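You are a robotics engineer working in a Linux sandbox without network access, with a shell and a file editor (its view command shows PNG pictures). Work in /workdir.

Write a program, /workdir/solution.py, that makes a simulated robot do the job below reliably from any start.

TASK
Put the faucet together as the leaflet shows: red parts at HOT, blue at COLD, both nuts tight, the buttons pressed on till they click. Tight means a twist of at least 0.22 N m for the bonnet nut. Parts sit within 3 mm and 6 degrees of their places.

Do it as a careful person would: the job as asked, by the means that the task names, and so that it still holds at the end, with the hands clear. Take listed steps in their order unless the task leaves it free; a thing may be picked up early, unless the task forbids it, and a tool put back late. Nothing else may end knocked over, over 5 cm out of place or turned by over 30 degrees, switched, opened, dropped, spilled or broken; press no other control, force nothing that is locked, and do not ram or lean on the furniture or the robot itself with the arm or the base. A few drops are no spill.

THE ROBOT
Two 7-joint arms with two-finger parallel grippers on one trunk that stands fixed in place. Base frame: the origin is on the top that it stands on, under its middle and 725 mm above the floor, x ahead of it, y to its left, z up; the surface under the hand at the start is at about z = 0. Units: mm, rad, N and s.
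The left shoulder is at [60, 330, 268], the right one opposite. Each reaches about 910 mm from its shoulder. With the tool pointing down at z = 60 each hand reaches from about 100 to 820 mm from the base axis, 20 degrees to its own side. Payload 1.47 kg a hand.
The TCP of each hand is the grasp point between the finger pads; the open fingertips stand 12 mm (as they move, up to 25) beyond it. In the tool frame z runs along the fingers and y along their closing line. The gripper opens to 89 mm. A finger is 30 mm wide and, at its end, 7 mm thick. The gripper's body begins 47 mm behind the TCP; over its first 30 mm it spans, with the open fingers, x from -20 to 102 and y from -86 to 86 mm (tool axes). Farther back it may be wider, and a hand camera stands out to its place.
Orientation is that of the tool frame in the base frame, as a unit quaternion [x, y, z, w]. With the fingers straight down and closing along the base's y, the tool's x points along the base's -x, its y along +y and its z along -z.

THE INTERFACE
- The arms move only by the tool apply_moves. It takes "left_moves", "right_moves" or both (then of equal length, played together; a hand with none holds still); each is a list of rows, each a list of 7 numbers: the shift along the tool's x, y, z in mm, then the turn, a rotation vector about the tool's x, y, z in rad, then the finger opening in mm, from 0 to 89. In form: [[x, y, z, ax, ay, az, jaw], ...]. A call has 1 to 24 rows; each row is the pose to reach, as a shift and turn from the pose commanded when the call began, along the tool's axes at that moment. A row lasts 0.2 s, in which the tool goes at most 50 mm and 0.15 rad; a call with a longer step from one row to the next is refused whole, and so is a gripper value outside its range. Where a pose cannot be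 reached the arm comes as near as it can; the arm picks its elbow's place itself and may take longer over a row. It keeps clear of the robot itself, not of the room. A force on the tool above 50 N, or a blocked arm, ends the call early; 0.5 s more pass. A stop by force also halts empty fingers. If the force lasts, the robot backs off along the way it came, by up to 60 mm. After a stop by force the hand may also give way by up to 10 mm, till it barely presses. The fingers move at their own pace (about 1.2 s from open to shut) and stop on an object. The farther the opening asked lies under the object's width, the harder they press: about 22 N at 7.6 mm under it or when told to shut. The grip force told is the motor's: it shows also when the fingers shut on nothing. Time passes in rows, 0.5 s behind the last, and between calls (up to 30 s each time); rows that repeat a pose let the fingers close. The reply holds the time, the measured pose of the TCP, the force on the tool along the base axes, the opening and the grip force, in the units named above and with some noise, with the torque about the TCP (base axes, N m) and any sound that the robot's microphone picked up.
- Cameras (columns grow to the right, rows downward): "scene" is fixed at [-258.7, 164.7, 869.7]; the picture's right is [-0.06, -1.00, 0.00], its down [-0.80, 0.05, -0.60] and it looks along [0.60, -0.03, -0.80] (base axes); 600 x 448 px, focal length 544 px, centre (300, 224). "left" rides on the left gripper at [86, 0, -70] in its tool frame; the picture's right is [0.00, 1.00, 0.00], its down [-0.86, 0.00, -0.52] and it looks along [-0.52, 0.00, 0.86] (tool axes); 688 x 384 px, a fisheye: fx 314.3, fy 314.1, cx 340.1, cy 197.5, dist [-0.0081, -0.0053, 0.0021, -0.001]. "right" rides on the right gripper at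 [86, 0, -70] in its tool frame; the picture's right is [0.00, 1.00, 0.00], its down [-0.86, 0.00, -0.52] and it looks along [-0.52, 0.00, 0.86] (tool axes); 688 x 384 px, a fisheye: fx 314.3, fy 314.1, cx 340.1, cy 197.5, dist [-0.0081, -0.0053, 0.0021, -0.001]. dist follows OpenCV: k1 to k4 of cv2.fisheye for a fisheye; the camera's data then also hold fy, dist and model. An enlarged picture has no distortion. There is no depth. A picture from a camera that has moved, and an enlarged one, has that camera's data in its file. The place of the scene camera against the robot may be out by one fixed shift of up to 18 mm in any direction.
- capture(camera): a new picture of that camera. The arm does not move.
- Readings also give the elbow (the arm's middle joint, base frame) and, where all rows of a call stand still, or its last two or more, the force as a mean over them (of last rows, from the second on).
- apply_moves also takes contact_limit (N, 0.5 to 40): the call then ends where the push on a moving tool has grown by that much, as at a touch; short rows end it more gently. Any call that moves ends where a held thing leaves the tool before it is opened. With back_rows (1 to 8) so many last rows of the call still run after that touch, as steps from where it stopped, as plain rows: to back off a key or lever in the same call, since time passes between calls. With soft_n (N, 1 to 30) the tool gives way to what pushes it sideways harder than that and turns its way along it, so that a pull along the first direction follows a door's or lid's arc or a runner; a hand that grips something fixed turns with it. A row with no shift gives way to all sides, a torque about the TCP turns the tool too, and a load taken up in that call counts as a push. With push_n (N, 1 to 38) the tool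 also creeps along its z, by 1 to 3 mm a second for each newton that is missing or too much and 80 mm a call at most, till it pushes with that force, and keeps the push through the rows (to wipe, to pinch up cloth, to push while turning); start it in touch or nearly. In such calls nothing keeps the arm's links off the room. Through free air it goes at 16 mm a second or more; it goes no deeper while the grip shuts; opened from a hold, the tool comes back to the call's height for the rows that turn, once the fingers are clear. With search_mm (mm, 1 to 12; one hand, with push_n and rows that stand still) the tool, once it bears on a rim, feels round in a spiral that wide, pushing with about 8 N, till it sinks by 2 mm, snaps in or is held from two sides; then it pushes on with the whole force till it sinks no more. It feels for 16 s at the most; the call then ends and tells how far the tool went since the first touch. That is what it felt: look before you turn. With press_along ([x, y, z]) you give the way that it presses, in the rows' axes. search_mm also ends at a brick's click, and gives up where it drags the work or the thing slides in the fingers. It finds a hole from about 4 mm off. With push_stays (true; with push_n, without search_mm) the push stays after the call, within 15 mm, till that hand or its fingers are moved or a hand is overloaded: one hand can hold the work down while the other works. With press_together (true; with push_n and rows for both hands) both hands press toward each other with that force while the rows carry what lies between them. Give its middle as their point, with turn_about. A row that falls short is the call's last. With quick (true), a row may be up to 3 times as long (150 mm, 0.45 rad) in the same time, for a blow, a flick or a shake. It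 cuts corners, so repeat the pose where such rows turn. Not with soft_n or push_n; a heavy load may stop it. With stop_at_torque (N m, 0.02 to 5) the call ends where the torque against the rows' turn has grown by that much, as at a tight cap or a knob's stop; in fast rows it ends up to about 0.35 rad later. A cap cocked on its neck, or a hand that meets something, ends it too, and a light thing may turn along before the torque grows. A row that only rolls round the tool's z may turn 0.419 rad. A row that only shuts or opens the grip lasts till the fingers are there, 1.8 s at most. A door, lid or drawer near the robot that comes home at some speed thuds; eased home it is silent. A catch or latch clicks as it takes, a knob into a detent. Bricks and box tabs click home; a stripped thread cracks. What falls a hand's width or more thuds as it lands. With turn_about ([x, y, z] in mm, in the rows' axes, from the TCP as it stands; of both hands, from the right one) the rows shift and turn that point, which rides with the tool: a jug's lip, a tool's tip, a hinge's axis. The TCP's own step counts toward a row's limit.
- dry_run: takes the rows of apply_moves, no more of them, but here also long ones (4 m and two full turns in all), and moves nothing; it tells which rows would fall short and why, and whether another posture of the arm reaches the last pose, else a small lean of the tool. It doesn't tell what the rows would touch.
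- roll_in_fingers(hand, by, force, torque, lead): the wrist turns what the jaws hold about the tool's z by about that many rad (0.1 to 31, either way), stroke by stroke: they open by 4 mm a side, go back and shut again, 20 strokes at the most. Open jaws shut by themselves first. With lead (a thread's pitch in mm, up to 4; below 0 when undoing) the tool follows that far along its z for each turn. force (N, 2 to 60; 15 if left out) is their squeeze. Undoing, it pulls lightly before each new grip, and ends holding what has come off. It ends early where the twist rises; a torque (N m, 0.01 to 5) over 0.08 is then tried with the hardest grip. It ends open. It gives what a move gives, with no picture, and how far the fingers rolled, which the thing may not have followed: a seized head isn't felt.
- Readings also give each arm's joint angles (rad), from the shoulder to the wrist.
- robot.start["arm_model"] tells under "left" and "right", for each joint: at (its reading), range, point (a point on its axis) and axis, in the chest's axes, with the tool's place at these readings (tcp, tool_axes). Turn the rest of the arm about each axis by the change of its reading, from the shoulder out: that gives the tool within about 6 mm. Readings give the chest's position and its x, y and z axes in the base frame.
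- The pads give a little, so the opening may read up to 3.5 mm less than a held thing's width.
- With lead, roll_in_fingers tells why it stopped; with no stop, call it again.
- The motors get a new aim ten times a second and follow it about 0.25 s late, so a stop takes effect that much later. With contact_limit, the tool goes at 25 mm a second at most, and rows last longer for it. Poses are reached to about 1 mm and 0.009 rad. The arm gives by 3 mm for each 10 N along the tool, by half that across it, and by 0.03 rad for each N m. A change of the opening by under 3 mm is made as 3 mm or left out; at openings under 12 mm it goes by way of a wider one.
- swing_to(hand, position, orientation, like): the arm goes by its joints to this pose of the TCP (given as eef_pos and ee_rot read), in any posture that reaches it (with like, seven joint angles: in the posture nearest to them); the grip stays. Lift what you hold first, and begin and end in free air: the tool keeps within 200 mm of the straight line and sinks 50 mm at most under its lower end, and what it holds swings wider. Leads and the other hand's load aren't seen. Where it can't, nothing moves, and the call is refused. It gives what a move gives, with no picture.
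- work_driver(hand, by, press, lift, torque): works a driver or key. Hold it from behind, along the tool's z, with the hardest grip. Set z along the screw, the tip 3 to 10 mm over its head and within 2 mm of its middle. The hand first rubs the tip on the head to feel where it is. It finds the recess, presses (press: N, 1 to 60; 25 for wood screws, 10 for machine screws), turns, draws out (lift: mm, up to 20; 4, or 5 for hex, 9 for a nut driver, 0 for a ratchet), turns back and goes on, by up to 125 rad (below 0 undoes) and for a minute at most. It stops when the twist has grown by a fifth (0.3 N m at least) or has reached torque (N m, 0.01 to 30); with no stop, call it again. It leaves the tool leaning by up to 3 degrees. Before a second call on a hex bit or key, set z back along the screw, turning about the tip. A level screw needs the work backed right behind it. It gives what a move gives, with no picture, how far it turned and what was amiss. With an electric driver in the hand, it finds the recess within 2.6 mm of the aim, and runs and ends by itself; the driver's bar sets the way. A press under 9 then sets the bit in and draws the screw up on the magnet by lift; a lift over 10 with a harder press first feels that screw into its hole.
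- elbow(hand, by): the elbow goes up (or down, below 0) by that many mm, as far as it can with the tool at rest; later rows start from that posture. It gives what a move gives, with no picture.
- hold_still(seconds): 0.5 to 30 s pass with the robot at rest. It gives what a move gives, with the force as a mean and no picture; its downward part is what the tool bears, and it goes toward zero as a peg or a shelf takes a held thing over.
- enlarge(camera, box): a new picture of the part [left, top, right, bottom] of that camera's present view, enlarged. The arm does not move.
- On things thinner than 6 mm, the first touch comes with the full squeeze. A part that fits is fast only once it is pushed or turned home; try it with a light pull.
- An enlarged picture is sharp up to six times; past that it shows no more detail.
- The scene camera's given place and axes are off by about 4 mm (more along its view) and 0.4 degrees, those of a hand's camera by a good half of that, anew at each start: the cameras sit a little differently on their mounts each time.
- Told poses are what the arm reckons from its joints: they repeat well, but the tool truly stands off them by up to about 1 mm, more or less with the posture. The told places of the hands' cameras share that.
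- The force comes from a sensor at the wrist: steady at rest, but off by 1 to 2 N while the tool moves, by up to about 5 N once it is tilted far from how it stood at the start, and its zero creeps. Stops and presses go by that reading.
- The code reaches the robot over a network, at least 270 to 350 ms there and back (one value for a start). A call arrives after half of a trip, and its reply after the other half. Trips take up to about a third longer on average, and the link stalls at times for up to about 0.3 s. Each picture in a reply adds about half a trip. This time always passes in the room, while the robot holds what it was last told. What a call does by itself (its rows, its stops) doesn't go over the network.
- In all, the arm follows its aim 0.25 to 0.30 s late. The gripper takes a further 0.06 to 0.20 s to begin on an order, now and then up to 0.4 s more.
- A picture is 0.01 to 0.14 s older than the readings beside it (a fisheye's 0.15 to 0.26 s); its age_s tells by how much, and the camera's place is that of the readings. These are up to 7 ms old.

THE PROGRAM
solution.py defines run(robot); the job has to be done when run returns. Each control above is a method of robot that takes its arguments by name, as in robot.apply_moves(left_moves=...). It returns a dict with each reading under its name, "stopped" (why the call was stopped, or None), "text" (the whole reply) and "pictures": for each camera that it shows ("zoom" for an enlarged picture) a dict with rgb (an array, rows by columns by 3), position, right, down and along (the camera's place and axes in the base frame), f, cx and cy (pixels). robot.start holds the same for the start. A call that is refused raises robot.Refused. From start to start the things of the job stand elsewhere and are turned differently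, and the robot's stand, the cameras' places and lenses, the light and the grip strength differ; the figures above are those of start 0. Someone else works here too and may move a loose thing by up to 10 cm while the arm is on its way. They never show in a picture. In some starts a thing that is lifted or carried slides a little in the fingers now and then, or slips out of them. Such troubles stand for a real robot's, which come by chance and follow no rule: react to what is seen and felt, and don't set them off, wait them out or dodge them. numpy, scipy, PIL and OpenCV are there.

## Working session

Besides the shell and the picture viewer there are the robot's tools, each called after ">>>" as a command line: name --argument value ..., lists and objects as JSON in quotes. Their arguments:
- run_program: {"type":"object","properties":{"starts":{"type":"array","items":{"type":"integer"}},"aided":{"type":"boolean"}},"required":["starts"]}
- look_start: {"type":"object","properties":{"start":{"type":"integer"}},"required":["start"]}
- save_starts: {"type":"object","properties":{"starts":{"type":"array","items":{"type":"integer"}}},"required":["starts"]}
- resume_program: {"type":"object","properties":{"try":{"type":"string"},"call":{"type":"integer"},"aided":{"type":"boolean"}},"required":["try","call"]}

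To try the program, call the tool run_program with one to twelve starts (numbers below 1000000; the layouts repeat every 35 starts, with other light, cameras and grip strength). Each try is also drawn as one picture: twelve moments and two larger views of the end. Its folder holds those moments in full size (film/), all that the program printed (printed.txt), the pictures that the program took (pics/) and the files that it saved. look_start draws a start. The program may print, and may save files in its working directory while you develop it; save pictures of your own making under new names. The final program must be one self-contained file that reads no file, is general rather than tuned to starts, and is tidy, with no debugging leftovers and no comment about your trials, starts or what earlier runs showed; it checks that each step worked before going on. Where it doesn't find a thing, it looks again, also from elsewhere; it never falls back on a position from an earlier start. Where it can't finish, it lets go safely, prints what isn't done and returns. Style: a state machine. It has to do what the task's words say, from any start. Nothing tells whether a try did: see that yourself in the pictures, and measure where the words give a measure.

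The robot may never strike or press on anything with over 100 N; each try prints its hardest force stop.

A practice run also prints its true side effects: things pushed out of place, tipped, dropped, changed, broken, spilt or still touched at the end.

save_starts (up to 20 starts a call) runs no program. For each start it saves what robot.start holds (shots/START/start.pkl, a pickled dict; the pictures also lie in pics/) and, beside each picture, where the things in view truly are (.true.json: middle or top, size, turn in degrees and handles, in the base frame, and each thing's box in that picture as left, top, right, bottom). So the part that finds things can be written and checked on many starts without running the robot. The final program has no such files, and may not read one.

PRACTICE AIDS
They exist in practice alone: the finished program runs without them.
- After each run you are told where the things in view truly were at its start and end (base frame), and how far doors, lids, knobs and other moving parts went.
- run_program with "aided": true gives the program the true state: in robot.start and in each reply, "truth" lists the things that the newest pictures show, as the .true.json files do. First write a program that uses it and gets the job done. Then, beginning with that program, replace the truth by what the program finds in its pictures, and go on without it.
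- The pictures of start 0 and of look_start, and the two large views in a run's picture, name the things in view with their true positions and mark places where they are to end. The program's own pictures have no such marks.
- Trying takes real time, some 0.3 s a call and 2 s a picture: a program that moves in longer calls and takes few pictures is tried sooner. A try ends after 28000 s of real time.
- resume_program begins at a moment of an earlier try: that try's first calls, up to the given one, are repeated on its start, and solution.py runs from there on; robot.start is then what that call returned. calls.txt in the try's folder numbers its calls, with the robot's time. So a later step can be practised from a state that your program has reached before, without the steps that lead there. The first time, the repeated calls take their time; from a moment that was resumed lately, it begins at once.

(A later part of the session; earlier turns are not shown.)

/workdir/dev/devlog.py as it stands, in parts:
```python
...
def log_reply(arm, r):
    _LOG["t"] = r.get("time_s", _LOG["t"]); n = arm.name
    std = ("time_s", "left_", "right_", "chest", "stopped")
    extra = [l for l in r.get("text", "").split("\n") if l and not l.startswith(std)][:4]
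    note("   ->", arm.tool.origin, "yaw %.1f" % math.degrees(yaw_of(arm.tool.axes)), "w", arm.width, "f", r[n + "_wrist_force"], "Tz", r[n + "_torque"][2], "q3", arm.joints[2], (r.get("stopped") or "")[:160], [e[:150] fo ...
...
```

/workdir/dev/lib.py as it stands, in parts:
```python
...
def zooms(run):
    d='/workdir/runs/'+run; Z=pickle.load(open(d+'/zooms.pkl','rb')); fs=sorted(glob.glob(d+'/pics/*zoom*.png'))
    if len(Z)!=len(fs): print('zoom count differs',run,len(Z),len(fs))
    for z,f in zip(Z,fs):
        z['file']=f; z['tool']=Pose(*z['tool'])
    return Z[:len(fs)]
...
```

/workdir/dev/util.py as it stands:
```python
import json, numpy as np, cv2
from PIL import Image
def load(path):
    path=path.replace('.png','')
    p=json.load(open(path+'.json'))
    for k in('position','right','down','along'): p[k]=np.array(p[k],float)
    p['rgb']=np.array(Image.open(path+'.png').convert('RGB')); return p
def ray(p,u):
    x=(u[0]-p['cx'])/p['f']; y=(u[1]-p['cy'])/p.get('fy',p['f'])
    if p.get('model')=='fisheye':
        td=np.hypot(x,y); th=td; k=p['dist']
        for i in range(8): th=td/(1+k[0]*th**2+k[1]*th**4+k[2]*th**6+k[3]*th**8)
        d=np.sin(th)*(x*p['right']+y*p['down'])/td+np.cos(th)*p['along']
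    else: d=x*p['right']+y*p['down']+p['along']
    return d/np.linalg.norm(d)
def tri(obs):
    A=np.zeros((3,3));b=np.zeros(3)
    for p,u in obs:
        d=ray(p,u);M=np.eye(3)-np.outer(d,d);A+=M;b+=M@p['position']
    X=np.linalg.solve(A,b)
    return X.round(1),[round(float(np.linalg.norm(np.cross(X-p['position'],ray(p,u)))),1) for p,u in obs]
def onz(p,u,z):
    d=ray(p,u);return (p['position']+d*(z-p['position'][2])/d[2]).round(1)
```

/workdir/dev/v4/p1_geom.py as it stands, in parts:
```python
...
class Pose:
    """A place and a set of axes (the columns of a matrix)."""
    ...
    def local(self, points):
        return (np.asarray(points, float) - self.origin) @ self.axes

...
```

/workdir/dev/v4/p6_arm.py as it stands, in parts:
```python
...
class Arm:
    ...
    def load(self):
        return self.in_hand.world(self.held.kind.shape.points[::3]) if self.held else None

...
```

```bash
cd /workdir/runs; awk '/STATE choose rod/{f=1} f' 015_start10/log.txt | cut -c1-260
```

```text
 624.1 STATE choose rod at the middle
 624.1 grasp ('right', 'rod', array([207.41,  28.2 ,  91.  ]), array([75.,  0.]), 0, 25.2, 15.0, 1)
 624.1 STATE pick rod at the middle
 624.1 move right [ 446.7  -191.6   212.37] 24.79 {}
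 625.9    -> [ 446.  -192.   212.7] yaw 179.4 w 24.80 f [-0.4, -0.3, 1.1] Tz -0.01 q3 0.07  ["right joints allow a turn about the tool's z of: [5.934, -0.175]"]
 625.9 swing right [ 274.59 -150.12  300.  ] [123.54   0.  ]
 628.5    -> [ 275.  -149.7  300.7] yaw 123.7 w 24.80 f [0.1, -0.1, 0.6] Tz -0.01 q3 -0.00  
 628.5 swing right [207.41  28.2  157.  ] [75.  0.]
 631.1    -> [207.4  28.6 157.3] yaw 74.9 w 24.80 f [0.1, -0.5, 0.9] Tz 0.01 q3 0.05  
 631.1 zoom 57 right [207.41  28.2   45.  ]
 631.1 locate rod [[208.8  30.8  45. ] tilt 0 yaw 0.0 sup 0.95 fill 0.64 alone 1.00]
 631.1 move right [208.84  30.78  91.  ] 24.79 {'contact_limit': 6}
 635.6    -> [209.2  31.   91. ] yaw 74.9 w 24.80 f [0.1, -0.3, 1.2] Tz 0.00 q3 0.06  ["right joints allow a turn about the tool's z of: [3.142, -2.793]"]
 635.6 move right [208.84  30.78  91.  ] 0 {}
 637.1    -> [209.2  30.9  91. ] yaw 74.9 w 14.10 f [0.0, -0.2, 1.1] Tz 0.00 q3 0.06  ["right joints allow a turn about the tool's z of: [3.142, -2.793]"]
 637.1 zoom 58 right [209.26  30.57  45.  ]
 637.1 gripped 0.85 [ 0.5  -0.22 -0.  ]
 637.1 move right [208.84  30.78 157.  ] 0 {}
 639.7    -> [208.9  31.  157.2] yaw 74.9 w 14.10 f [-0.2, -0.6, 0.3] Tz -0.01 q3 0.07  ["right joints allow a turn about the tool's z of: [3.316, -2.967]"]
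 639.7 STATE insert rod at the middle
 639.7 swing right [ 421.83 -143.67  310.  ] [-45.17   0.14]
 642.6    -> [ 422.3 -144.   310.3] yaw -45.4 w 13.70 f [0.0, -0.2, 0.3] Tz -0.01 q3 -0.05  
 642.6 swing right [ 421.83 -143.67  236.  ] [-45.17   0.14]
 644.0    -> [ 421.8 -143.8  235.6] yaw -45.2 w 13.70 f [-0.2, -0.4, 0.7] Tz 0.00 q3 -0.04  
 644.0 zoom 59 right [ 422.07 -143.62  189.6 ]
 644.0 steady 0.91 [-1.92 -0.17 -0.  ]
 644.0    option 0.93 [[ 420.8 -142.1  189.6] tilt 0 yaw -135.2 sup 0.91 fill 0.45 alone 0.95] [-1.92 -0.17 -0.  ]
 644.0    option 0.94 [[ 421.7 -143.1  191.3] tilt 1 yaw -135.2 sup 0.93 fill 0.45 alone 0.94] [-0.01 -0.08 -1.66]
 644.0    option 0.88 [[ 430.6 -152.9  194.3] tilt 20 yaw -135.2 sup 0.93 fill 0.44 alone 0.94] [ 0.01  0.49 -2.47]
 644.0    option 0.88 [[ 430.6 -152.9  194.3] tilt 20 yaw -135.2 sup 0.93 fill 0.44 alone 0.94] [ 0.01  0.49 -2.45]
 644.0    option 0.94 [[ 427.6 -149.8  192.7] tilt 13 yaw -135.2 sup 0.97 fill 0.46 alone 0.94] [ 0.01  0.43 -2.14]
 644.0    option 0.80 [[ 433.7 -156.1  196.7] tilt 29 yaw -135.2 sup 0.88 fill 0.42 alone 0.95] [-0.29  0.53 -2.72]
 644.0    option 0.95 [[ 425.5 -147.6  191.9] tilt 8 yaw -135.2 sup 0.96 fill 0.45 alone 0.95] [-0.01  0.37 -1.96]
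 644.0    option 0.78 [[ 426.2 -148.3  190.2] tilt 15 yaw -135.2 sup 0.92 fill 0.46 alone 0.95] [-3.34  0.36  0.66]
 644.0    option 0.71 [[ 426.5 -148.5  187.9] tilt 28 yaw -135.2 sup 0.89 fill 0.47 alone 0.95] [-10.28   0.29   5.88]
 644.0    option 0.79 [[ 429.8 -152.1  192.9] tilt 22 yaw -135.2 sup 0.95 fill 0.46 alone 0.94] [-1.86  0.45 -0.77]
 644.0    option 0.65 [[ 433.4 -155.7  195.1] tilt 33 yaw -135.2 sup 0.84 fill 0.45 alone 0.95] [-3.32  0.46  0.42]
 644.0 TRUTH expected [ 425.47 -147.57  191.92] yaw -135.2 [('pop-up rod', [422.0, -143.0, 190.0], 174.0, 0)]
 644.0 carried [-0.01  0.37 -1.96] [ 0.   8.3 -0. ]
 644.0 move right [ 422.91 -144.24  195.98] 0 {}
 647.0    -> [ 423.4 -143.9  196.7] yaw -45.1 w 13.70 f [0.3, -0.1, 0.9] Tz 0.00 q3 -0.10  ["right joints allow a turn about the tool's z of: [1.92, -4.189]"]
 647.0 move right [ 422.91 -144.24  134.98] 0 {'contact_limit': 4}
 652.4    -> [ 422.8 -144.   140.6] yaw -45.1 w 13.70 f [-0.1, 0.1, 1.0] Tz 0.00 q3 -0.09 stopped in row 23 (right hand): the force on the tool changed by as much as was asked; the commanded pose now lies on the row's line, as far along as the tool g ["right j
 652.4 excess 0.62
 652.4 STATE check rod at the middle
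 652.4 move right [ 422.8 -144.   140.6] 24.70 {}
 653.9    -> [ 422.8 -144.   140.5] yaw -45.1 w 24.40 f [0.5, -0.3, 0.8] Tz 0.00 q3 -0.09  ["right joints allow a turn about the tool's z of: [1.92, -4.014]"]
 653.9 move right [ 422.8  -144.    222.92] 24.70 {}
 655.7    -> [ 422.5 -144.4  223.1] yaw -45.2 w 24.40 f [0.2, -0.3, 0.9] Tz -0.01 q3 -0.08  ["right joints allow a turn about the tool's z of: [1.92, -4.189]"]
 655.7 TRUTH expected [ 422.12 -143.66   96.  ] yaw -135.2 [('pop-up rod', [416.0, -138.0, 95.0], 172.0, 12)]
 655.7 move right [ 422.8  -144.    222.92] 0 {}
 657.8    -> [ 422.6 -144.3  222.6] yaw -45.2 w 0.00 f [0.1, 0.0, 0.9] Tz -0.01 q3 -0.08  ["right joints allow a turn about the tool's z of: [1.92, -4.189]"]
 657.8 move right [ 422.12 -143.66  220.3 ] 0 {}
 659.0    -> [ 421.7 -143.8  220. ] yaw -45.2 w 0.00 f [0.0, -0.3, 1.0] Tz 0.00 q3 -0.02  ["right joints allow a turn about the tool's z of: [1.745, -4.363]"]
 659.0 move right [ 422.12 -143.66  156.3 ] 0 {'contact_limit': 3}
 663.6    -> [ 422.3 -143.6  159.8] yaw -45.2 w 0.00 f [0.1, -0.7, 1.4] Tz 0.00 q3 -0.01 stopped in row 17 (right hand): the force on the tool changed by as much as was asked; the commanded pose now lies on the row's line, as far along as the tool g ["right jo
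 663.6 check rod felt -0.50
 663.6 move right [ 422.3  -143.6   212.42] 0 {}
 665.1    -> [ 422.3 -144.1  212.8] yaw -45.2 w 0.00 f [-0.2, -0.7, 0.4] Tz -0.01 q3 -0.01  ["right joints allow a turn about the tool's z of: [1.745, -4.363]", 'heard: thud']
 665.1 STATE choose []
 665.1 STATE finish []
 665.1 swing right [ 319.91 -480.1   420.  ] [-30.   0.]
 668.0    -> [ 319.6 -480.6  420.6] yaw -30.3 w 0.00 f [-0.4, -0.3, 1.1] Tz -0.02 q3 -0.01  
```

```bash
cd /workdir/dev; sed -i 's/std = ("time_s", "left_", "right_", "chest", "stopped")/std = ("time_s", "left_", "right_", "chest", "stopped", "stops so far", "left joints", "right joints")/' devlog.py; cat > t1.py <<'EOF'
from lib import *
for k in (10,18):
    s=pickle.load(open(f'/workdir/shots/{k}/start.pkl','rb')); M={}
    for n in('left','right'):
        t=Pose(s[n+'_eef_pos'],Rotation.from_quat(s[n+'_ee_rot']).as_matrix()); M[n]=t.local(s['pictures'][n]['position'])
    out=[]
    for z in zooms(f'015_start{k}'):
        d=z['tool'].local(z['position'])-M[z['arm']]; j=json.load(open(z['file'][:-4]+'.json'))
        out.append('%d%s %s %s'%(z['n'],'h' if z['held'] else '',d.round(1),j.get('age_s')))
    print(k,' | '.join(out[12:]))
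EOF
python3 t1.py; awk '/STATE insert nut at COLD/{f=1} /STATE recover/{if(f) exit} f' /workdir/runs/015_start3/log.txt | sed 's/"right joints allow[^"]*"//' | cut -c1-330
```

```text
10 13 [ 1.1 -0.4  0.2] 0.188 | 14 [ 1.1 -0.4  0.2] 0.183 | 15 [ 1.1 -0.4  0.2] 0.167 | 16 [ 1.1 -0.4  0.2] 0.169 | 17 [ 1.1 -0.4  0.2] 0.187 | 18 [ 1.1 -0.2 -0.1] 0.167 | 19 [ 0.3 -1.9  0.2] 0.184 | 20 [-0.9 -1.2  0.4] 0.184 | 21 [ 0.1 -0.1  0.1] 0.184 | 22 [-0.4  0.4 -0.3] 0.172 | 23 [ 0.2 -0.2 -0.1] 0.184 | 24 [-0.3 -0.1 -0.1] 0.164 | 25 [ 0.1 -0.   0. ] 0.171 | 26 [ 0.1 -0.3  0.1] 0.177 | 27 [-0.8 -1.5  0.3] 0.195 | 28h [-0.5 -1.5  0.2] 0.176 | 29h [-0.1 -2.1  0.1] 0.196 | 30 [-1.1 -0.8  0.5] 0.19 | 31h [-0.9 -0.9  0.2] 0.173 | 32h [-0.4 -1.8  0.1] 0.175 | 33 [-0.3 -0.2 -0.1] 0.171 | 34 [-0.  -0.6 -0.6] 0.166 | 35h [-0.3 -0.5 -0.1] 0.179 | 36h [-0.6  0.  -0.2] 0.158 | 37 [ 0.2 -0.3 -0.1] 0.17 | 38 [ 0.2 -0.3 -0.1] 0.191 | 39 [0.7 0.1 0.3] 0.167 | 40 [ 0.1 -0.2  0.2] 0.183 | 41 [ 0.1 -0.2  0.2] 0.161 | 42 [-0.5 -0.7 -0.3] 0.177 | 43h [-0.1 -0.5  0.2] 0.172 | 44h [ 0.1  0.2 -0.3] 0.159 | 45 [-0.2 -0.2 -0. ] 0.183 | 46h [-0.2  0.2  0.4] 0.17 | 47h [ 0.4 -0.3  0.5] 0.168 | 48 [-0.2 -0.3  0.5] 0.175 | 49h [-0.2 -0.3 -0.1] 0.159 | 50h [-0.5 -0.  -0. ] 0.19 | 51 [ 0.  -0.4 -0.4] 0.166 | 52h [-0.4 -0.1 -0.1] 0.165 | 53h [-0.4 -0.2 -0.2] 0.186 | 54 [-0.  -0.4 -0. ] 0.181 | 55h [ 0.1 -0.2  0.3] 0.181 | 56h [-0.1  0.1  0.2] 0.174 | 57 [-0.3 -0.4  0.1] 0.162 | 58h [ 0.3 -0.3  0.3] 0.183 | 59h [-0.3 -0.1 -0.5] 0.169
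18 13 [ 0.2  0.7 -0.2] 0.207 | 14 [ 0.2  0.7 -0.2] 0.221 | 15 [-0.4 -1.1 -0.2] 0.175 | 16 [-2.2 -0.6  0.2] 0.186 | 17 [-1.5  0.7 -0.5] 0.183 | 18 [ 0.1  0.6 -0.1] 0.183 | 19 [-0.2  0.2 -0.2] 0.21 | 20 [-0.4  0.5  0.3] 0.207 | 21 [-0.2  0.3  0.1] 0.224 | 22 [0.  0.  0.3] 0.221 | 23 [-2.1 -0.7 -1. ] 0.167 | 24h [-1.8 -1.2 -0. ] 0.18 | 25h [-0.9 -1.7  0.4] 0.189 | 26 [-1.7 -1.6 -1.1] 0.16 | 27h [-1.5 -1.3  0.1] 0.164 | 28h [-0.8  1.  -0.1] 0.174 | 29 [-2.4  1.2 -0.3] 0.179 | 30h [-1.8  0.6 -0.2] 0.182 | 31h [-1.4 -1.2  0.7] 0.166 | 32 [-1.3  0.3 -0.4] 0.184 | 33h [-1.5  1.  -0.2] 0.189 | 34h [0.3 0.6 0.2] 0.186 | 35 [-0.6  1.5 -0.2] 0.183 | 36h [-0.8  1.3 -0.3] 0.177 | 37h [-1.8 -1.  -0.2] 0.181 | 38 [-0.2 -0.1 -0. ] 0.225 | 39h [-0.4 -0.  -0. ] 0.217 | 40h [-0.2 -0.3  0.4] 0.227 | 41 [-0.  -0.1 -0.1] 0.231 | 42h [-0.4 -0.1  0. ] 0.228 | 43h [-0.6 -0.4  0.4] 0.205 | 44 [-0.4  0.2 -0.2] 0.223 | 45h [-0.3  0.5  0.1] 0.236 | 46h [-0.   0.6  0.3] 0.21 | 47 [-2.4 -0.3 -0.4] 0.159 | 48h [-2.1 -0.5 -0.2] 0.176 | 49h [-1.2 -0.8 -0.1] 0.161
 339.2 STATE insert nut at COLD
 339.2 swing right [ 646.1 -390.2  136.9] [0.   0.11]
 340.4    -> [ 646.4 -390.3  137.2] yaw 0.0 w 37.60 f [0.4, -0.2, -1.1] Tz 0.00 q3 -0.01  
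 340.4 swing right [ 481.8  -156.59  176.5 ] [-45.     0.11]
 342.9    -> [ 481.4 -156.5  176.8] yaw -44.7 w 37.60 f [0.3, 0.0, -0.6] Tz 0.00 q3 0.09  
 342.9 zoom 40 right [ 481.43 -155.92  157.45]
 342.9 steady 0.98 [-0.49  0.11 -0.  ]
 342.9 TRUTH expected [ 481.   -155.65  157.45] yaw -44.7 [('blue cartridge', [482.0, -156.0, 91.0], 135.0, 0), ('bonnet nut', [482.0, -157.0, 158.0], 15.0, 0)]
 342.9 carried [-0.49  0.11 -0.  ] [0. 0. 0.]
 342.9 move right [ 482.23 -156.86  171.5 ] 0 {}
 344.9    -> [ 482.4 -157.3  171.5] yaw -45.0 w 37.60 f [0.6, -0.2, 0.0] Tz -0.01 q3 0.08  []
 344.9 move right [ 482.23 -156.86  104.3 ] 0 {'contact_limit': 4}
 350.7    -> [ 482.6 -156.4  108.6] yaw -45.1 w 37.60 f [0.8, 0.0, -0.1] Tz -0.01 q3 0.09 stopped in row 24 (right hand): the force on the tool changed by as much as was asked; the commanded pose now lies on the row's line, as far along as the tool g []
 350.7 excess 5.30
 350.7 move right [ 482.6 -156.4  108.6] 0 {'push_n': 8, 'search_mm': 4}
 368.1    -> [ 480.9 -156.3  104.9] yaw -44.4 w 37.60 f [5.5, 4.4, 6.2] Tz 0.02 q3 0.09  [, 'the right tool went since the first touch: [-1.1, -0.2, -0.3]']
 368.1 excess after search 1.60
 368.1 move right [ 480.9 -156.3  104.9] 0 {'contact_limit': 6}
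 369.1    -> [ 481.2 -156.2  104.9] yaw -45.0 w 37.60 f [5.8, 4.2, 5.3] Tz 0.02 q3 0.09  []
 369.1 STATE tighten nut at COLD
 369.1 move right [ 480.9 -156.3  104.9] 0 {'push_n': 4}
 370.4    -> [ 481.2 -156.2  105. ] yaw -45.0 w 37.60 f [6.7, 4.9, 3.3] Tz 0.01 q3 0.09  []
 370.4 move right [ 481.2 -156.2  105. ] 48.60 {}
 372.2    -> [ 481.3 -156.2  104.9] yaw -45.0 w 48.00 f [0.5, -0.2, 0.0] Tz 0.01 q3 0.09  []
 372.2 move right [ 481.91 -155.94  103.02] 48.60 {'contact_limit': 6}
 373.2    -> [ 477.9 -158.8   99.4] yaw -45.0 w 48.00 f [0.2, -0.2, -0.1] Tz 0.02 q3 0.09  []
 450.8    -> [ 482.1 -156.5   95.7] yaw -27.4 w 57.30 f [0.5, -0.3, 0.3] Tz 0.00 q3 0.12 the twist at the wrist rose to the torque asked for ['fingers rolled: 15.987', 'strokes: 8']
 450.8 turned the twist at the wrist rose to the torque asked for | ['fingers rolled: 15.987']
 450.8 STATE check nut at COLD
 450.8 move right [ 482.1  -156.5   168.49] 57.30 {}
 452.4    -> [ 482.3 -156.   168.5] yaw -27.4 w 57.30 f [0.4, 0.0, -0.1] Tz -0.01 q3 0.12  []
 452.4 TRUTH expected [ 481.91 -155.94   79.75] yaw -45.0 [('blue cartridge', [482.0, -156.0, 91.0], 135.0, 0), ('bonnet nut', [482.0, -156.0, 80.0], 152.0, 0)]
 452.4 move right [ 482.1  -156.5   168.49] 27 {}
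 454.5    -> [ 482.3 -156.   168.2] yaw -27.4 w 27.20 f [0.6, 0.0, -0.4] Tz 0.00 q3 0.12  []
 454.5 move right [ 481.91 -155.94  171.64] 27 {}
 455.5    -> [ 481.8 -155.2  172.1] yaw -27.4 w 27.20 f [0.6, 0.3, 0.4] Tz 0.00 q3 0.12  []
 455.5 move right [ 481.91 -155.94  107.64] 27 {'contact_limit': 3}
 459.6    -> [ 481.9 -155.8  113.6] yaw -27.4 w 26.90 f [0.2, -0.6, 0.7] Tz 0.01 q3 0.12 stopped in row 16 (right hand): the force on the tool changed by as much as was asked; the commanded pose now lies on the row's line, as far along as the tool g []
 459.6 check nut felt 1.96
 459.6 move right [ 481.9  -155.8   212.82] 27 {}
 461.2    -> [ 481.4 -156.2  212.6] yaw -27.4 w 27.20 f [0.3, -0.1, 0.4] Tz 0.01 q3 0.12  []
 461.2 STATE loosen nut at COLD
 461.2 move right [ 481.9  -155.8   212.82] 49.60 {}
 462.8    -> [ 481.7 -156.1  212.6] yaw -27.4 w 49.30 f [0.4, 0.1, 0.1] Tz 0.00 q3 0.12  []
 462.8 move right [ 481.91 -155.94   99.06] 49.60 {'contact_limit': 6}
 468.3    -> [ 482.  -156.1   98.9] yaw -27.4 w 49.30 f [0.3, 0.1, 0.2] Tz 0.00 q3 0.12  []
 536.0    -> [ 482.2 -156.5  103.3] yaw 183.1 w 57.30 f [0.5, -0.2, -0.4] Tz -0.01 q3 0.43  ['fingers rolled: -16.232', 'strokes: 6']
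 536.0 turned None | ['fingers rolled: -16.232']
 536.0 move right [ 482.2 -156.5  103.3] 68.30 {}
 537.5    -> [ 482.2 -156.4  103.3] yaw 183.1 w 68.00 f [0.3, -0.2, -0.1] Tz -0.01 q3 0.43  []
 537.5 SETBACK the nut at COLD didn't get tight
```

```bash
cd /workdir/dev; wc -l p*.py; ls
```

```text
   202 p1_geom.py
    46 p2_kin.py
   153 p3_survey.py
   400 p4_parts.py
   103 p5_room.py
   173 p6_arm.py
   230 p7_bench.py
   396 p8_plan.py
   501 p9_job.py
  2204 total
base0.py
build.py
devlog.py
e1.py
e2.py
e3.py
e4.py
e5.py
e6.py
ed.py
lib.py
mdrop.py
old
p1_geom.py
p2_kin.py
p3_survey.py
p4_parts.py
p5_room.py
p6_arm.py
p7_bench.py
p8_plan.py
p9_job.py
par.sh
s19.py
sheet.py
summ.py
t1.py
t_cal.py
t_dims.py
t_dist.py
t_drop.py
t_fit0.py
t_h.py
t_held.py
t_let.py
t_map.py
t_mdrop.py
t_plan.py
t_ref.py
t_rests.py
t_show.py
t_slid.py
t_strange.py
t_survey.py
util.py
v2
v3
v4
x_common.py
x_drop.py
x_ref.py
zs.py
```

```bash
cd /workdir/dev; cat p1_geom.py p6_arm.py
```

```text
import contextlib
import copy
import functools
import heapq
import itertools
import math

import cv2
import numpy as np
from scipy import ndimage
from scipy.optimize import least_squares
from scipy.spatial.transform import Rotation

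# --------------------------------------------------------------------------
# Sizes of the things (mm). The faucet's frame lies between its seats, x along the spout.
# --------------------------------------------------------------------------

BOARD_TOP, BOARD_HALF, BOARD_MIDDLE = 40.0, (75.0, 115.0), (25.0, 0.0)
LABEL_AHEAD, LABEL_HALF = 52.0, (12.0, 26.0)
SEAT_OFFSET, SEAT_TOP, SEAT_BORE = 50.8, 80.2, 10.5
ROD_BEHIND, TUBE_TOP = -17.0, 92.0
THREAD_LEAD = 1.5
BLOCK_TOP, BLOCK_HALF, BLOCK_HOLE, BLOCK_ROD = 24.0, (70.0, 55.0), (40.0, -27.0), (0.0, 30.0)
LEAFLET_HALF, LEAFLET_TOP, LEAFLET_LEAN = (96.5, 210.0), 265.0, 134.0

# --------------------------------------------------------------------------
# Geometry (mm and rad; base frame unless told otherwise)
# --------------------------------------------------------------------------

UP = np.array([0.0, 0.0, 1.0])
QUARTER = math.pi / 2


def wrap(angle, period=2 * math.pi):
    return (angle + period / 2) % period - period / 2


def turn(vector):
    """The rotation matrix of a rotation vector."""
    return cv2.Rodrigues(np.asarray(vector, float))[0]


def rotvec(matrix):
    return Rotation.from_matrix(matrix).as_rotvec()


def spin(angle):
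    return turn([0.0, 0.0, angle])


def heading(angle):
    return np.array([math.cos(angle), math.sin(angle), 0.0])


def bearing(vector):
    return math.atan2(vector[1], vector[0])


def unit(vector):
    return vector / np.linalg.norm(vector, axis=-1, keepdims=True)


def at_height(point, z):
    return np.array([point[0], point[1], z], float)


def apart(a, b):
    """The level distance between two points."""
    return math.hypot(a[0] - b[0], a[1] - b[1])


def pointing_down(yaw, pitch=0.0):
    """Tool axes with the camera's side toward yaw; pitch swings the tips that way."""
    return spin(yaw) @ np.diag([1.0, -1.0, -1.0]) @ turn([0.0, pitch, 0.0])


def yaw_of(axes):
    return bearing(axes[:, 1]) + QUARTER


def circle(radius, z, angles):
    angles = np.asarray(angles, float)
    return np.column_stack([radius * np.cos(angles), radius * np.sin(angles),
                            np.full(len(angles), float(z))])


def around(count):
    return np.arange(count) * 2 * math.pi / count


class Pose:
    """A place and a set of axes (the columns of a matrix)."""

    def __init__(self, origin, axes):
        self.origin, self.axes = np.array(origin, float), np.array(axes, float)

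    def world(self, points):
        return self.origin + np.asarray(points, float) @ self.axes.T

    def local(self, points):
        return (np.asarray(points, float) - self.origin) @ self.axes

    def carrying(self, inner):
        return Pose(self.world(inner.origin), self.axes @ inner.axes)

    def inverse(self):
        return Pose(-self.origin @ self.axes, self.axes.T)

    def moved(self, shift):
        return Pose(self.origin + shift, self.axes)

    def turned(self, vector, about):
        rotation = turn(vector)
        return Pose(about + rotation @ (self.origin - about), rotation @ self.axes)

    def tilt(self):
        return math.acos(np.clip(self.axes[2, 2], -1, 1))


class Frame(Pose):
    """The place and yaw of a thing that stands level."""

    def __init__(self, origin, yaw):
        super().__init__(origin, spin(yaw))
        self.yaw = float(yaw)

    def local_grid(self):
        x, y = np.meshgrid(GRID_X - self.origin[0], GRID_Y - self.origin[1], indexing="ij")
        return x * self.axes[0, 0] + y * self.axes[1, 0], x * self.axes[0, 1] + y * self.axes[1, 1]


class View:
    """A picture with its camera's pose and lens."""

    def __init__(self, picture, position=None, axes=None):
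        self.rgb = np.asarray(picture["rgb"])
        self.position = np.array(picture["position"] if position is None else position, float)
        self.axes = camera_axes(picture) if axes is None else axes
        self.focal = np.array([picture["f"], picture.get("fy", picture["f"])], float)
        self.centre = np.array([picture["cx"], picture["cy"]], float) - 0.5
        self.bend = picture["dist"] if picture.get("model") == "fisheye" else None
        self.size = np.array(self.rgb.shape[1::-1])

    def reduced(self, factor):
        small = copy.copy(self)
        small.size = self.size // factor
        small.rgb = cv2.resize(self.rgb, tuple(small.size.tolist()), interpolation=cv2.INTER_AREA)
        small.focal, small.centre = self.focal / factor, (self.centre + 0.5) / factor - 0.5
        return small

    def _stretch(self, angle):
        return 1 + sum(k * angle ** (2 * i + 2) for i, k in enumerate(self.bend))

    def project(self, points):
        local = (np.asarray(points, float) - self.position) @ self.axes
        side, depth = local[..., :2], local[..., 2:]
        if self.bend is None:
            return self.centre + self.focal * side / np.maximum(depth, 1e-3)
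        radius = np.linalg.norm(side, axis=-1, keepdims=True) + 1e-9
        angle = np.arctan2(radius, depth)
        return self.centre + self.focal * side / radius * angle * self._stretch(np.minimum(angle, 1.4))

    def rays(self, pixels):
        side = (np.asarray(pixels, float) - self.centre) / self.focal
        if self.bend is None:
            depth = np.ones(side.shape[:-1] + (1,))
        else:
            radius = np.linalg.norm(side, axis=-1, keepdims=True) + 1e-9
            angle = radius
            for _ in range(4):
                angle = radius / self._stretch(angle)
            side, depth = side / radius * np.sin(angle), np.cos(angle)
        return unit(np.concatenate([side, depth], -1)) @ self.axes.T

    def on_level(self, pixels, z):
        """Where the rays of these pixels meet the level plane at height z."""
        rays = self.rays(pixels)
        return self.position + rays * (z - self.position[2]) / np.minimum(rays[..., 2:], -0.02)

    def shows(self, pixels, margin=0.0):
        return np.all((pixels >= margin) & (pixels <= self.size - 1 - margin), axis=-1)

    def scale(self, point):
        """Pixels to the mm at a point."""
        offset = np.asarray(point, float) - self.position
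        return self.focal[0] / (offset @ self.axes[:, 2] if self.bend is None else np.linalg.norm(offset))


def camera_axes(picture):
    axes = np.column_stack([picture[key] for key in ("right", "down", "along")])
    return Rotation.from_matrix(axes).as_matrix()


def sample(image, pixels):
    """The image's values at pixel positions of any shape."""
    flat = np.asarray(pixels, np.float32).reshape(-1, 2)
    count = len(flat)
    flat = np.resize(flat, (count // 1024 + 1, 1024, 2))
    values = cv2.remap(image, flat, None, cv2.INTER_LINEAR, borderMode=cv2.BORDER_REPLICATE)
    return values.reshape((-1,) + image.shape[2:])[:count].reshape(np.shape(pixels)[:-1] + image.shape[2:])


# --------------------------------------------------------------------------
# An arm with its gripper and camera
# --------------------------------------------------------------------------

class Setback(Exception):
    """A step went otherwise than planned."""


class Dropped(Setback):
    """The part has left the fingers."""


class Arm:
    def __init__(self, robot, name, sign):
        self.robot, self.name, self.sign = robot, name, sign
        self.chain = Chain(robot.start["arm_model"][name], np.array(robot.start["chest position"], float), sign)
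        self.held = self.in_hand = self.held_width = self.faucet = None
        self.parked = False
        self.heard = ""
        self.read(robot.start)
        self.aim, self.jaw = self.tool, self.width
        self.lens = robot.start["pictures"][name]
        self.mount = self.tool.inverse().carrying(Pose(self.lens["position"], camera_axes(self.lens)))
        self.mount_error = np.zeros(6)

    def read(self, reply):
        self.tool = Pose(reply[f"{self.name}_eef_pos"], Rotation.from_quat(reply[f"{self.name}_ee_rot"]).as_matrix())
        self.joints = np.array(reply[f"{self.name}_joint angles"], float)
        self.width = float(reply[f"{self.name}_width"])
        self.heard += " ".join(line for line in reply.get("text", "").splitlines() if line.startswith("heard"))
        log_reply(self, reply)  #dev

    def arrive(self, reply, goal):
        """Takes in the reply to a move; tells whether the tool got there."""
        self.read(reply)
        self.parked = False
        there = not reply["stopped"] and goal is not None and np.linalg.norm(self.tool.origin - goal.origin) < 4 and (
            np.linalg.norm(rotvec(goal.axes.T @ self.tool.axes)) < 0.05)
        self.aim = goal if there else self.tool
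        if self.held and self.jaw == 0 and self.width < 0.6 * self.held_width:
            raise Dropped(f"the {self.held} left the fingers")
        return there

    def swing(self, goal, joints):
        note("swing", self.name, goal.origin, np.degrees([yaw_of(goal.axes), math.pi - goal.tilt()]))  #dev
        reply = self.robot.swing_to(hand=self.name, position=goal.origin.tolist(), like=joints.tolist(),
                                    orientation=Rotation.from_matrix(goal.axes).as_quat().tolist())
        if not self.arrive(reply, goal):
            raise Setback(f"the {self.name} arm's swing ended short: {reply['stopped']}")

    def rows(self, poses):
        back = self.aim.inverse()
        return [[*step.origin.tolist(), *rotvec(step.axes).tolist(), float(self.jaw)]
                for step in map(back.carrying, poses)]

    def follow(self, poses, **options):
        """Goes through the poses; tells whether it reached the last."""
        while poses:
            part, poses = poses[:24], poses[24:]
            note("move", self.name, part[-1].origin, self.jaw, options)  #dev
            reply = self.robot.apply_moves(**{f"{self.name}_moves": self.rows(part)}, **options)
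            if not self.arrive(reply, None if "push_n" in options else part[-1]):
                return False
        return True

    def way(self, goal, step=30.0, start=None):
        """Poses along the straight line to the goal."""
        start = start or self.aim
        shift, rotation = goal.origin - start.origin, rotvec(goal.axes @ start.axes.T)
        count = max(1, math.ceil(max(np.linalg.norm(shift) / step, np.linalg.norm(rotation) / 0.12)))
        return [start.turned(rotation * k / count, start.origin).moved(shift * k / count) for k in range(1, count + 1)]

    def go(self, goal, step=30.0, **options):
        return self.follow(self.way(goal, step), **options)

    def grip(self, jaw):
        if jaw == 0 or abs(jaw - self.width) >= 3:
            self.jaw = jaw
            self.follow([self.aim])

    def let_go(self):
        self.held = None
        self.grip(float(np.clip(self.width + PLAY, 22, 89)))

    def push(self, force, rows=3, **options):
        """Presses straight down."""
        if self.aim.axes[2, 2] > -0.99:
            options["press_along"] = (-self.aim.axes[2]).tolist()
        self.follow([self.aim] * rows, push_n=force, **options)

    def screw(self, by, **options):
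        """Turns what lies between the jaws along its thread; tells whether the twist rose and ended it."""
        reply = self.robot.roll_in_fingers(hand=self.name, by=by, force=20, lead=math.copysign(THREAD_LEAD, by), **options)
        self.held = None
        self.arrive(reply, None)
        self.jaw = self.width
        note("turned", reply["stopped"], "|", [line for line in reply["text"].splitlines() if "rolled" in line])  #dev
        return "twist" in (reply["stopped"] or "")

    def posture(self, goal):
        return self.chain.posture(goal.origin, goal.axes)

    def links(self, joints):
        """The middles of balls that fill the arm from the shoulder on, and the tool's pose."""
        points, axes, tcp, tool_axes = self.chain.forward(joints)
        inward = -self.sign * axes[1]
        balls = [np.linspace(points[1] + 60 * inward, points[2], 4), np.linspace(points[3], points[4], 7),
                 points[3] + np.outer((40, -40), axes[3]), points[5] + np.outer((30, -30), axes[5])]
        return np.vstack(balls), Pose(tcp, tool_axes)

    def clearance(self, room, joints, width, load=None):
        """The least gap between the room's solids and the arm, the hand or the points of its load."""
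        (_, *balls), tool = self.links(joints)
        points = hand_points(round(width))
        gaps = room.distances(np.vstack([balls, tool.world(points if load is None else np.vstack([points, load]))]))
        return min(gaps[:len(balls)].min() - LINK_RADIUS, gaps[len(balls):].min())

    def load(self):
        return self.in_hand.world(self.held.kind.shape.points[::3]) if self.held else None

    def solids(self, joints):
        balls, tool = self.links(joints)
        balls = np.vstack([balls, tool.world([[0, 0, -20], [0, 0, -100], [0, 0, -200], [60, 0, -90]])])
        return [column(ball, LINK_RADIUS, ball[2] + LINK_RADIUS, ball[2] - LINK_RADIUS) for ball in balls]

    def foot(self):
        return column(self.chain.shoulder, 64, 200)

    def view(self, picture):
        return corrected_view(picture, self.tool.axes, self.mount_error)

    def capture(self):
        return self.view(self.robot.capture(camera=self.name)["pictures"][self.name])

    def enlarge(self, point, half):
        """A picture of the surroundings of a point."""
        camera = self.tool.carrying(self.mount)
        wide = View(self.lens, camera.origin, camera.axes)
        reach = int(np.clip(half * wide.scale(point), 24, 190))
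        x, y = np.clip(wide.project(point), reach, wide.size - reach).astype(int).tolist()
        picture = self.robot.enlarge(camera=self.name, box=[x - reach, y - reach, x + reach, y + reach])["pictures"]["zoom"]
        log_zoom(self, picture, point)  #dev
        return picture

    def fingers_in(self, view):
        canvas = np.zeros(view.rgb.shape[:2], np.uint8)
        for piece in finger_pieces(self.width):
            fill_hull(canvas, view.project(self.tool.world(piece)), 1)
        return cv2.dilate(canvas, np.ones((7, 7)))


def corrected_view(picture, tool_axes, error):
    """The view of a camera that sits off its told place by a shift and a turn in the tool's axes."""
    return View(picture, picture["position"] + tool_axes @ error[:3], turn(tool_axes @ error[3:6]) @ camera_axes(picture))


def calibrate(sightings, faucet):
    """The camera's mounting error and the faucet's frame that suit the sightings of the seats, or None."""
    def misses(values):
        frame = Frame([*values[6:8], 0.0], values[8])
        found = []
        for picture, tool_axes, side, pixel in sightings:
            view, seat = corrected_view(picture, tool_axes, values), frame.world([0, side * SEAT_OFFSET, SEAT_TOP])
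            found.extend((view.project(seat) - pixel) / view.scale(seat) / 0.2)
        return np.concatenate([found, values[:3] / 2.5, values[3:6] / 0.005])

    fit = least_squares(misses, [0] * 6 + [*faucet.origin[:2], faucet.yaw], loss="soft_l1",
                        x_scale=[1] * 3 + [0.005] * 3 + [1, 1, 0.01])
    note("calibrate", fit.x[:3], fit.x[3:6] * 1000, fit.x[6:8], np.degrees(fit.x[8]), 0.2 * fit.fun[:-6])  #dev
    agreeing = np.sum(np.linalg.norm(fit.fun[:-6].reshape(-1, 2), axis=1) < 3)
    return (fit.x[:6], Frame([*fit.x[6:8], 0.0], fit.x[8])) if agreeing >= 7 else None
```

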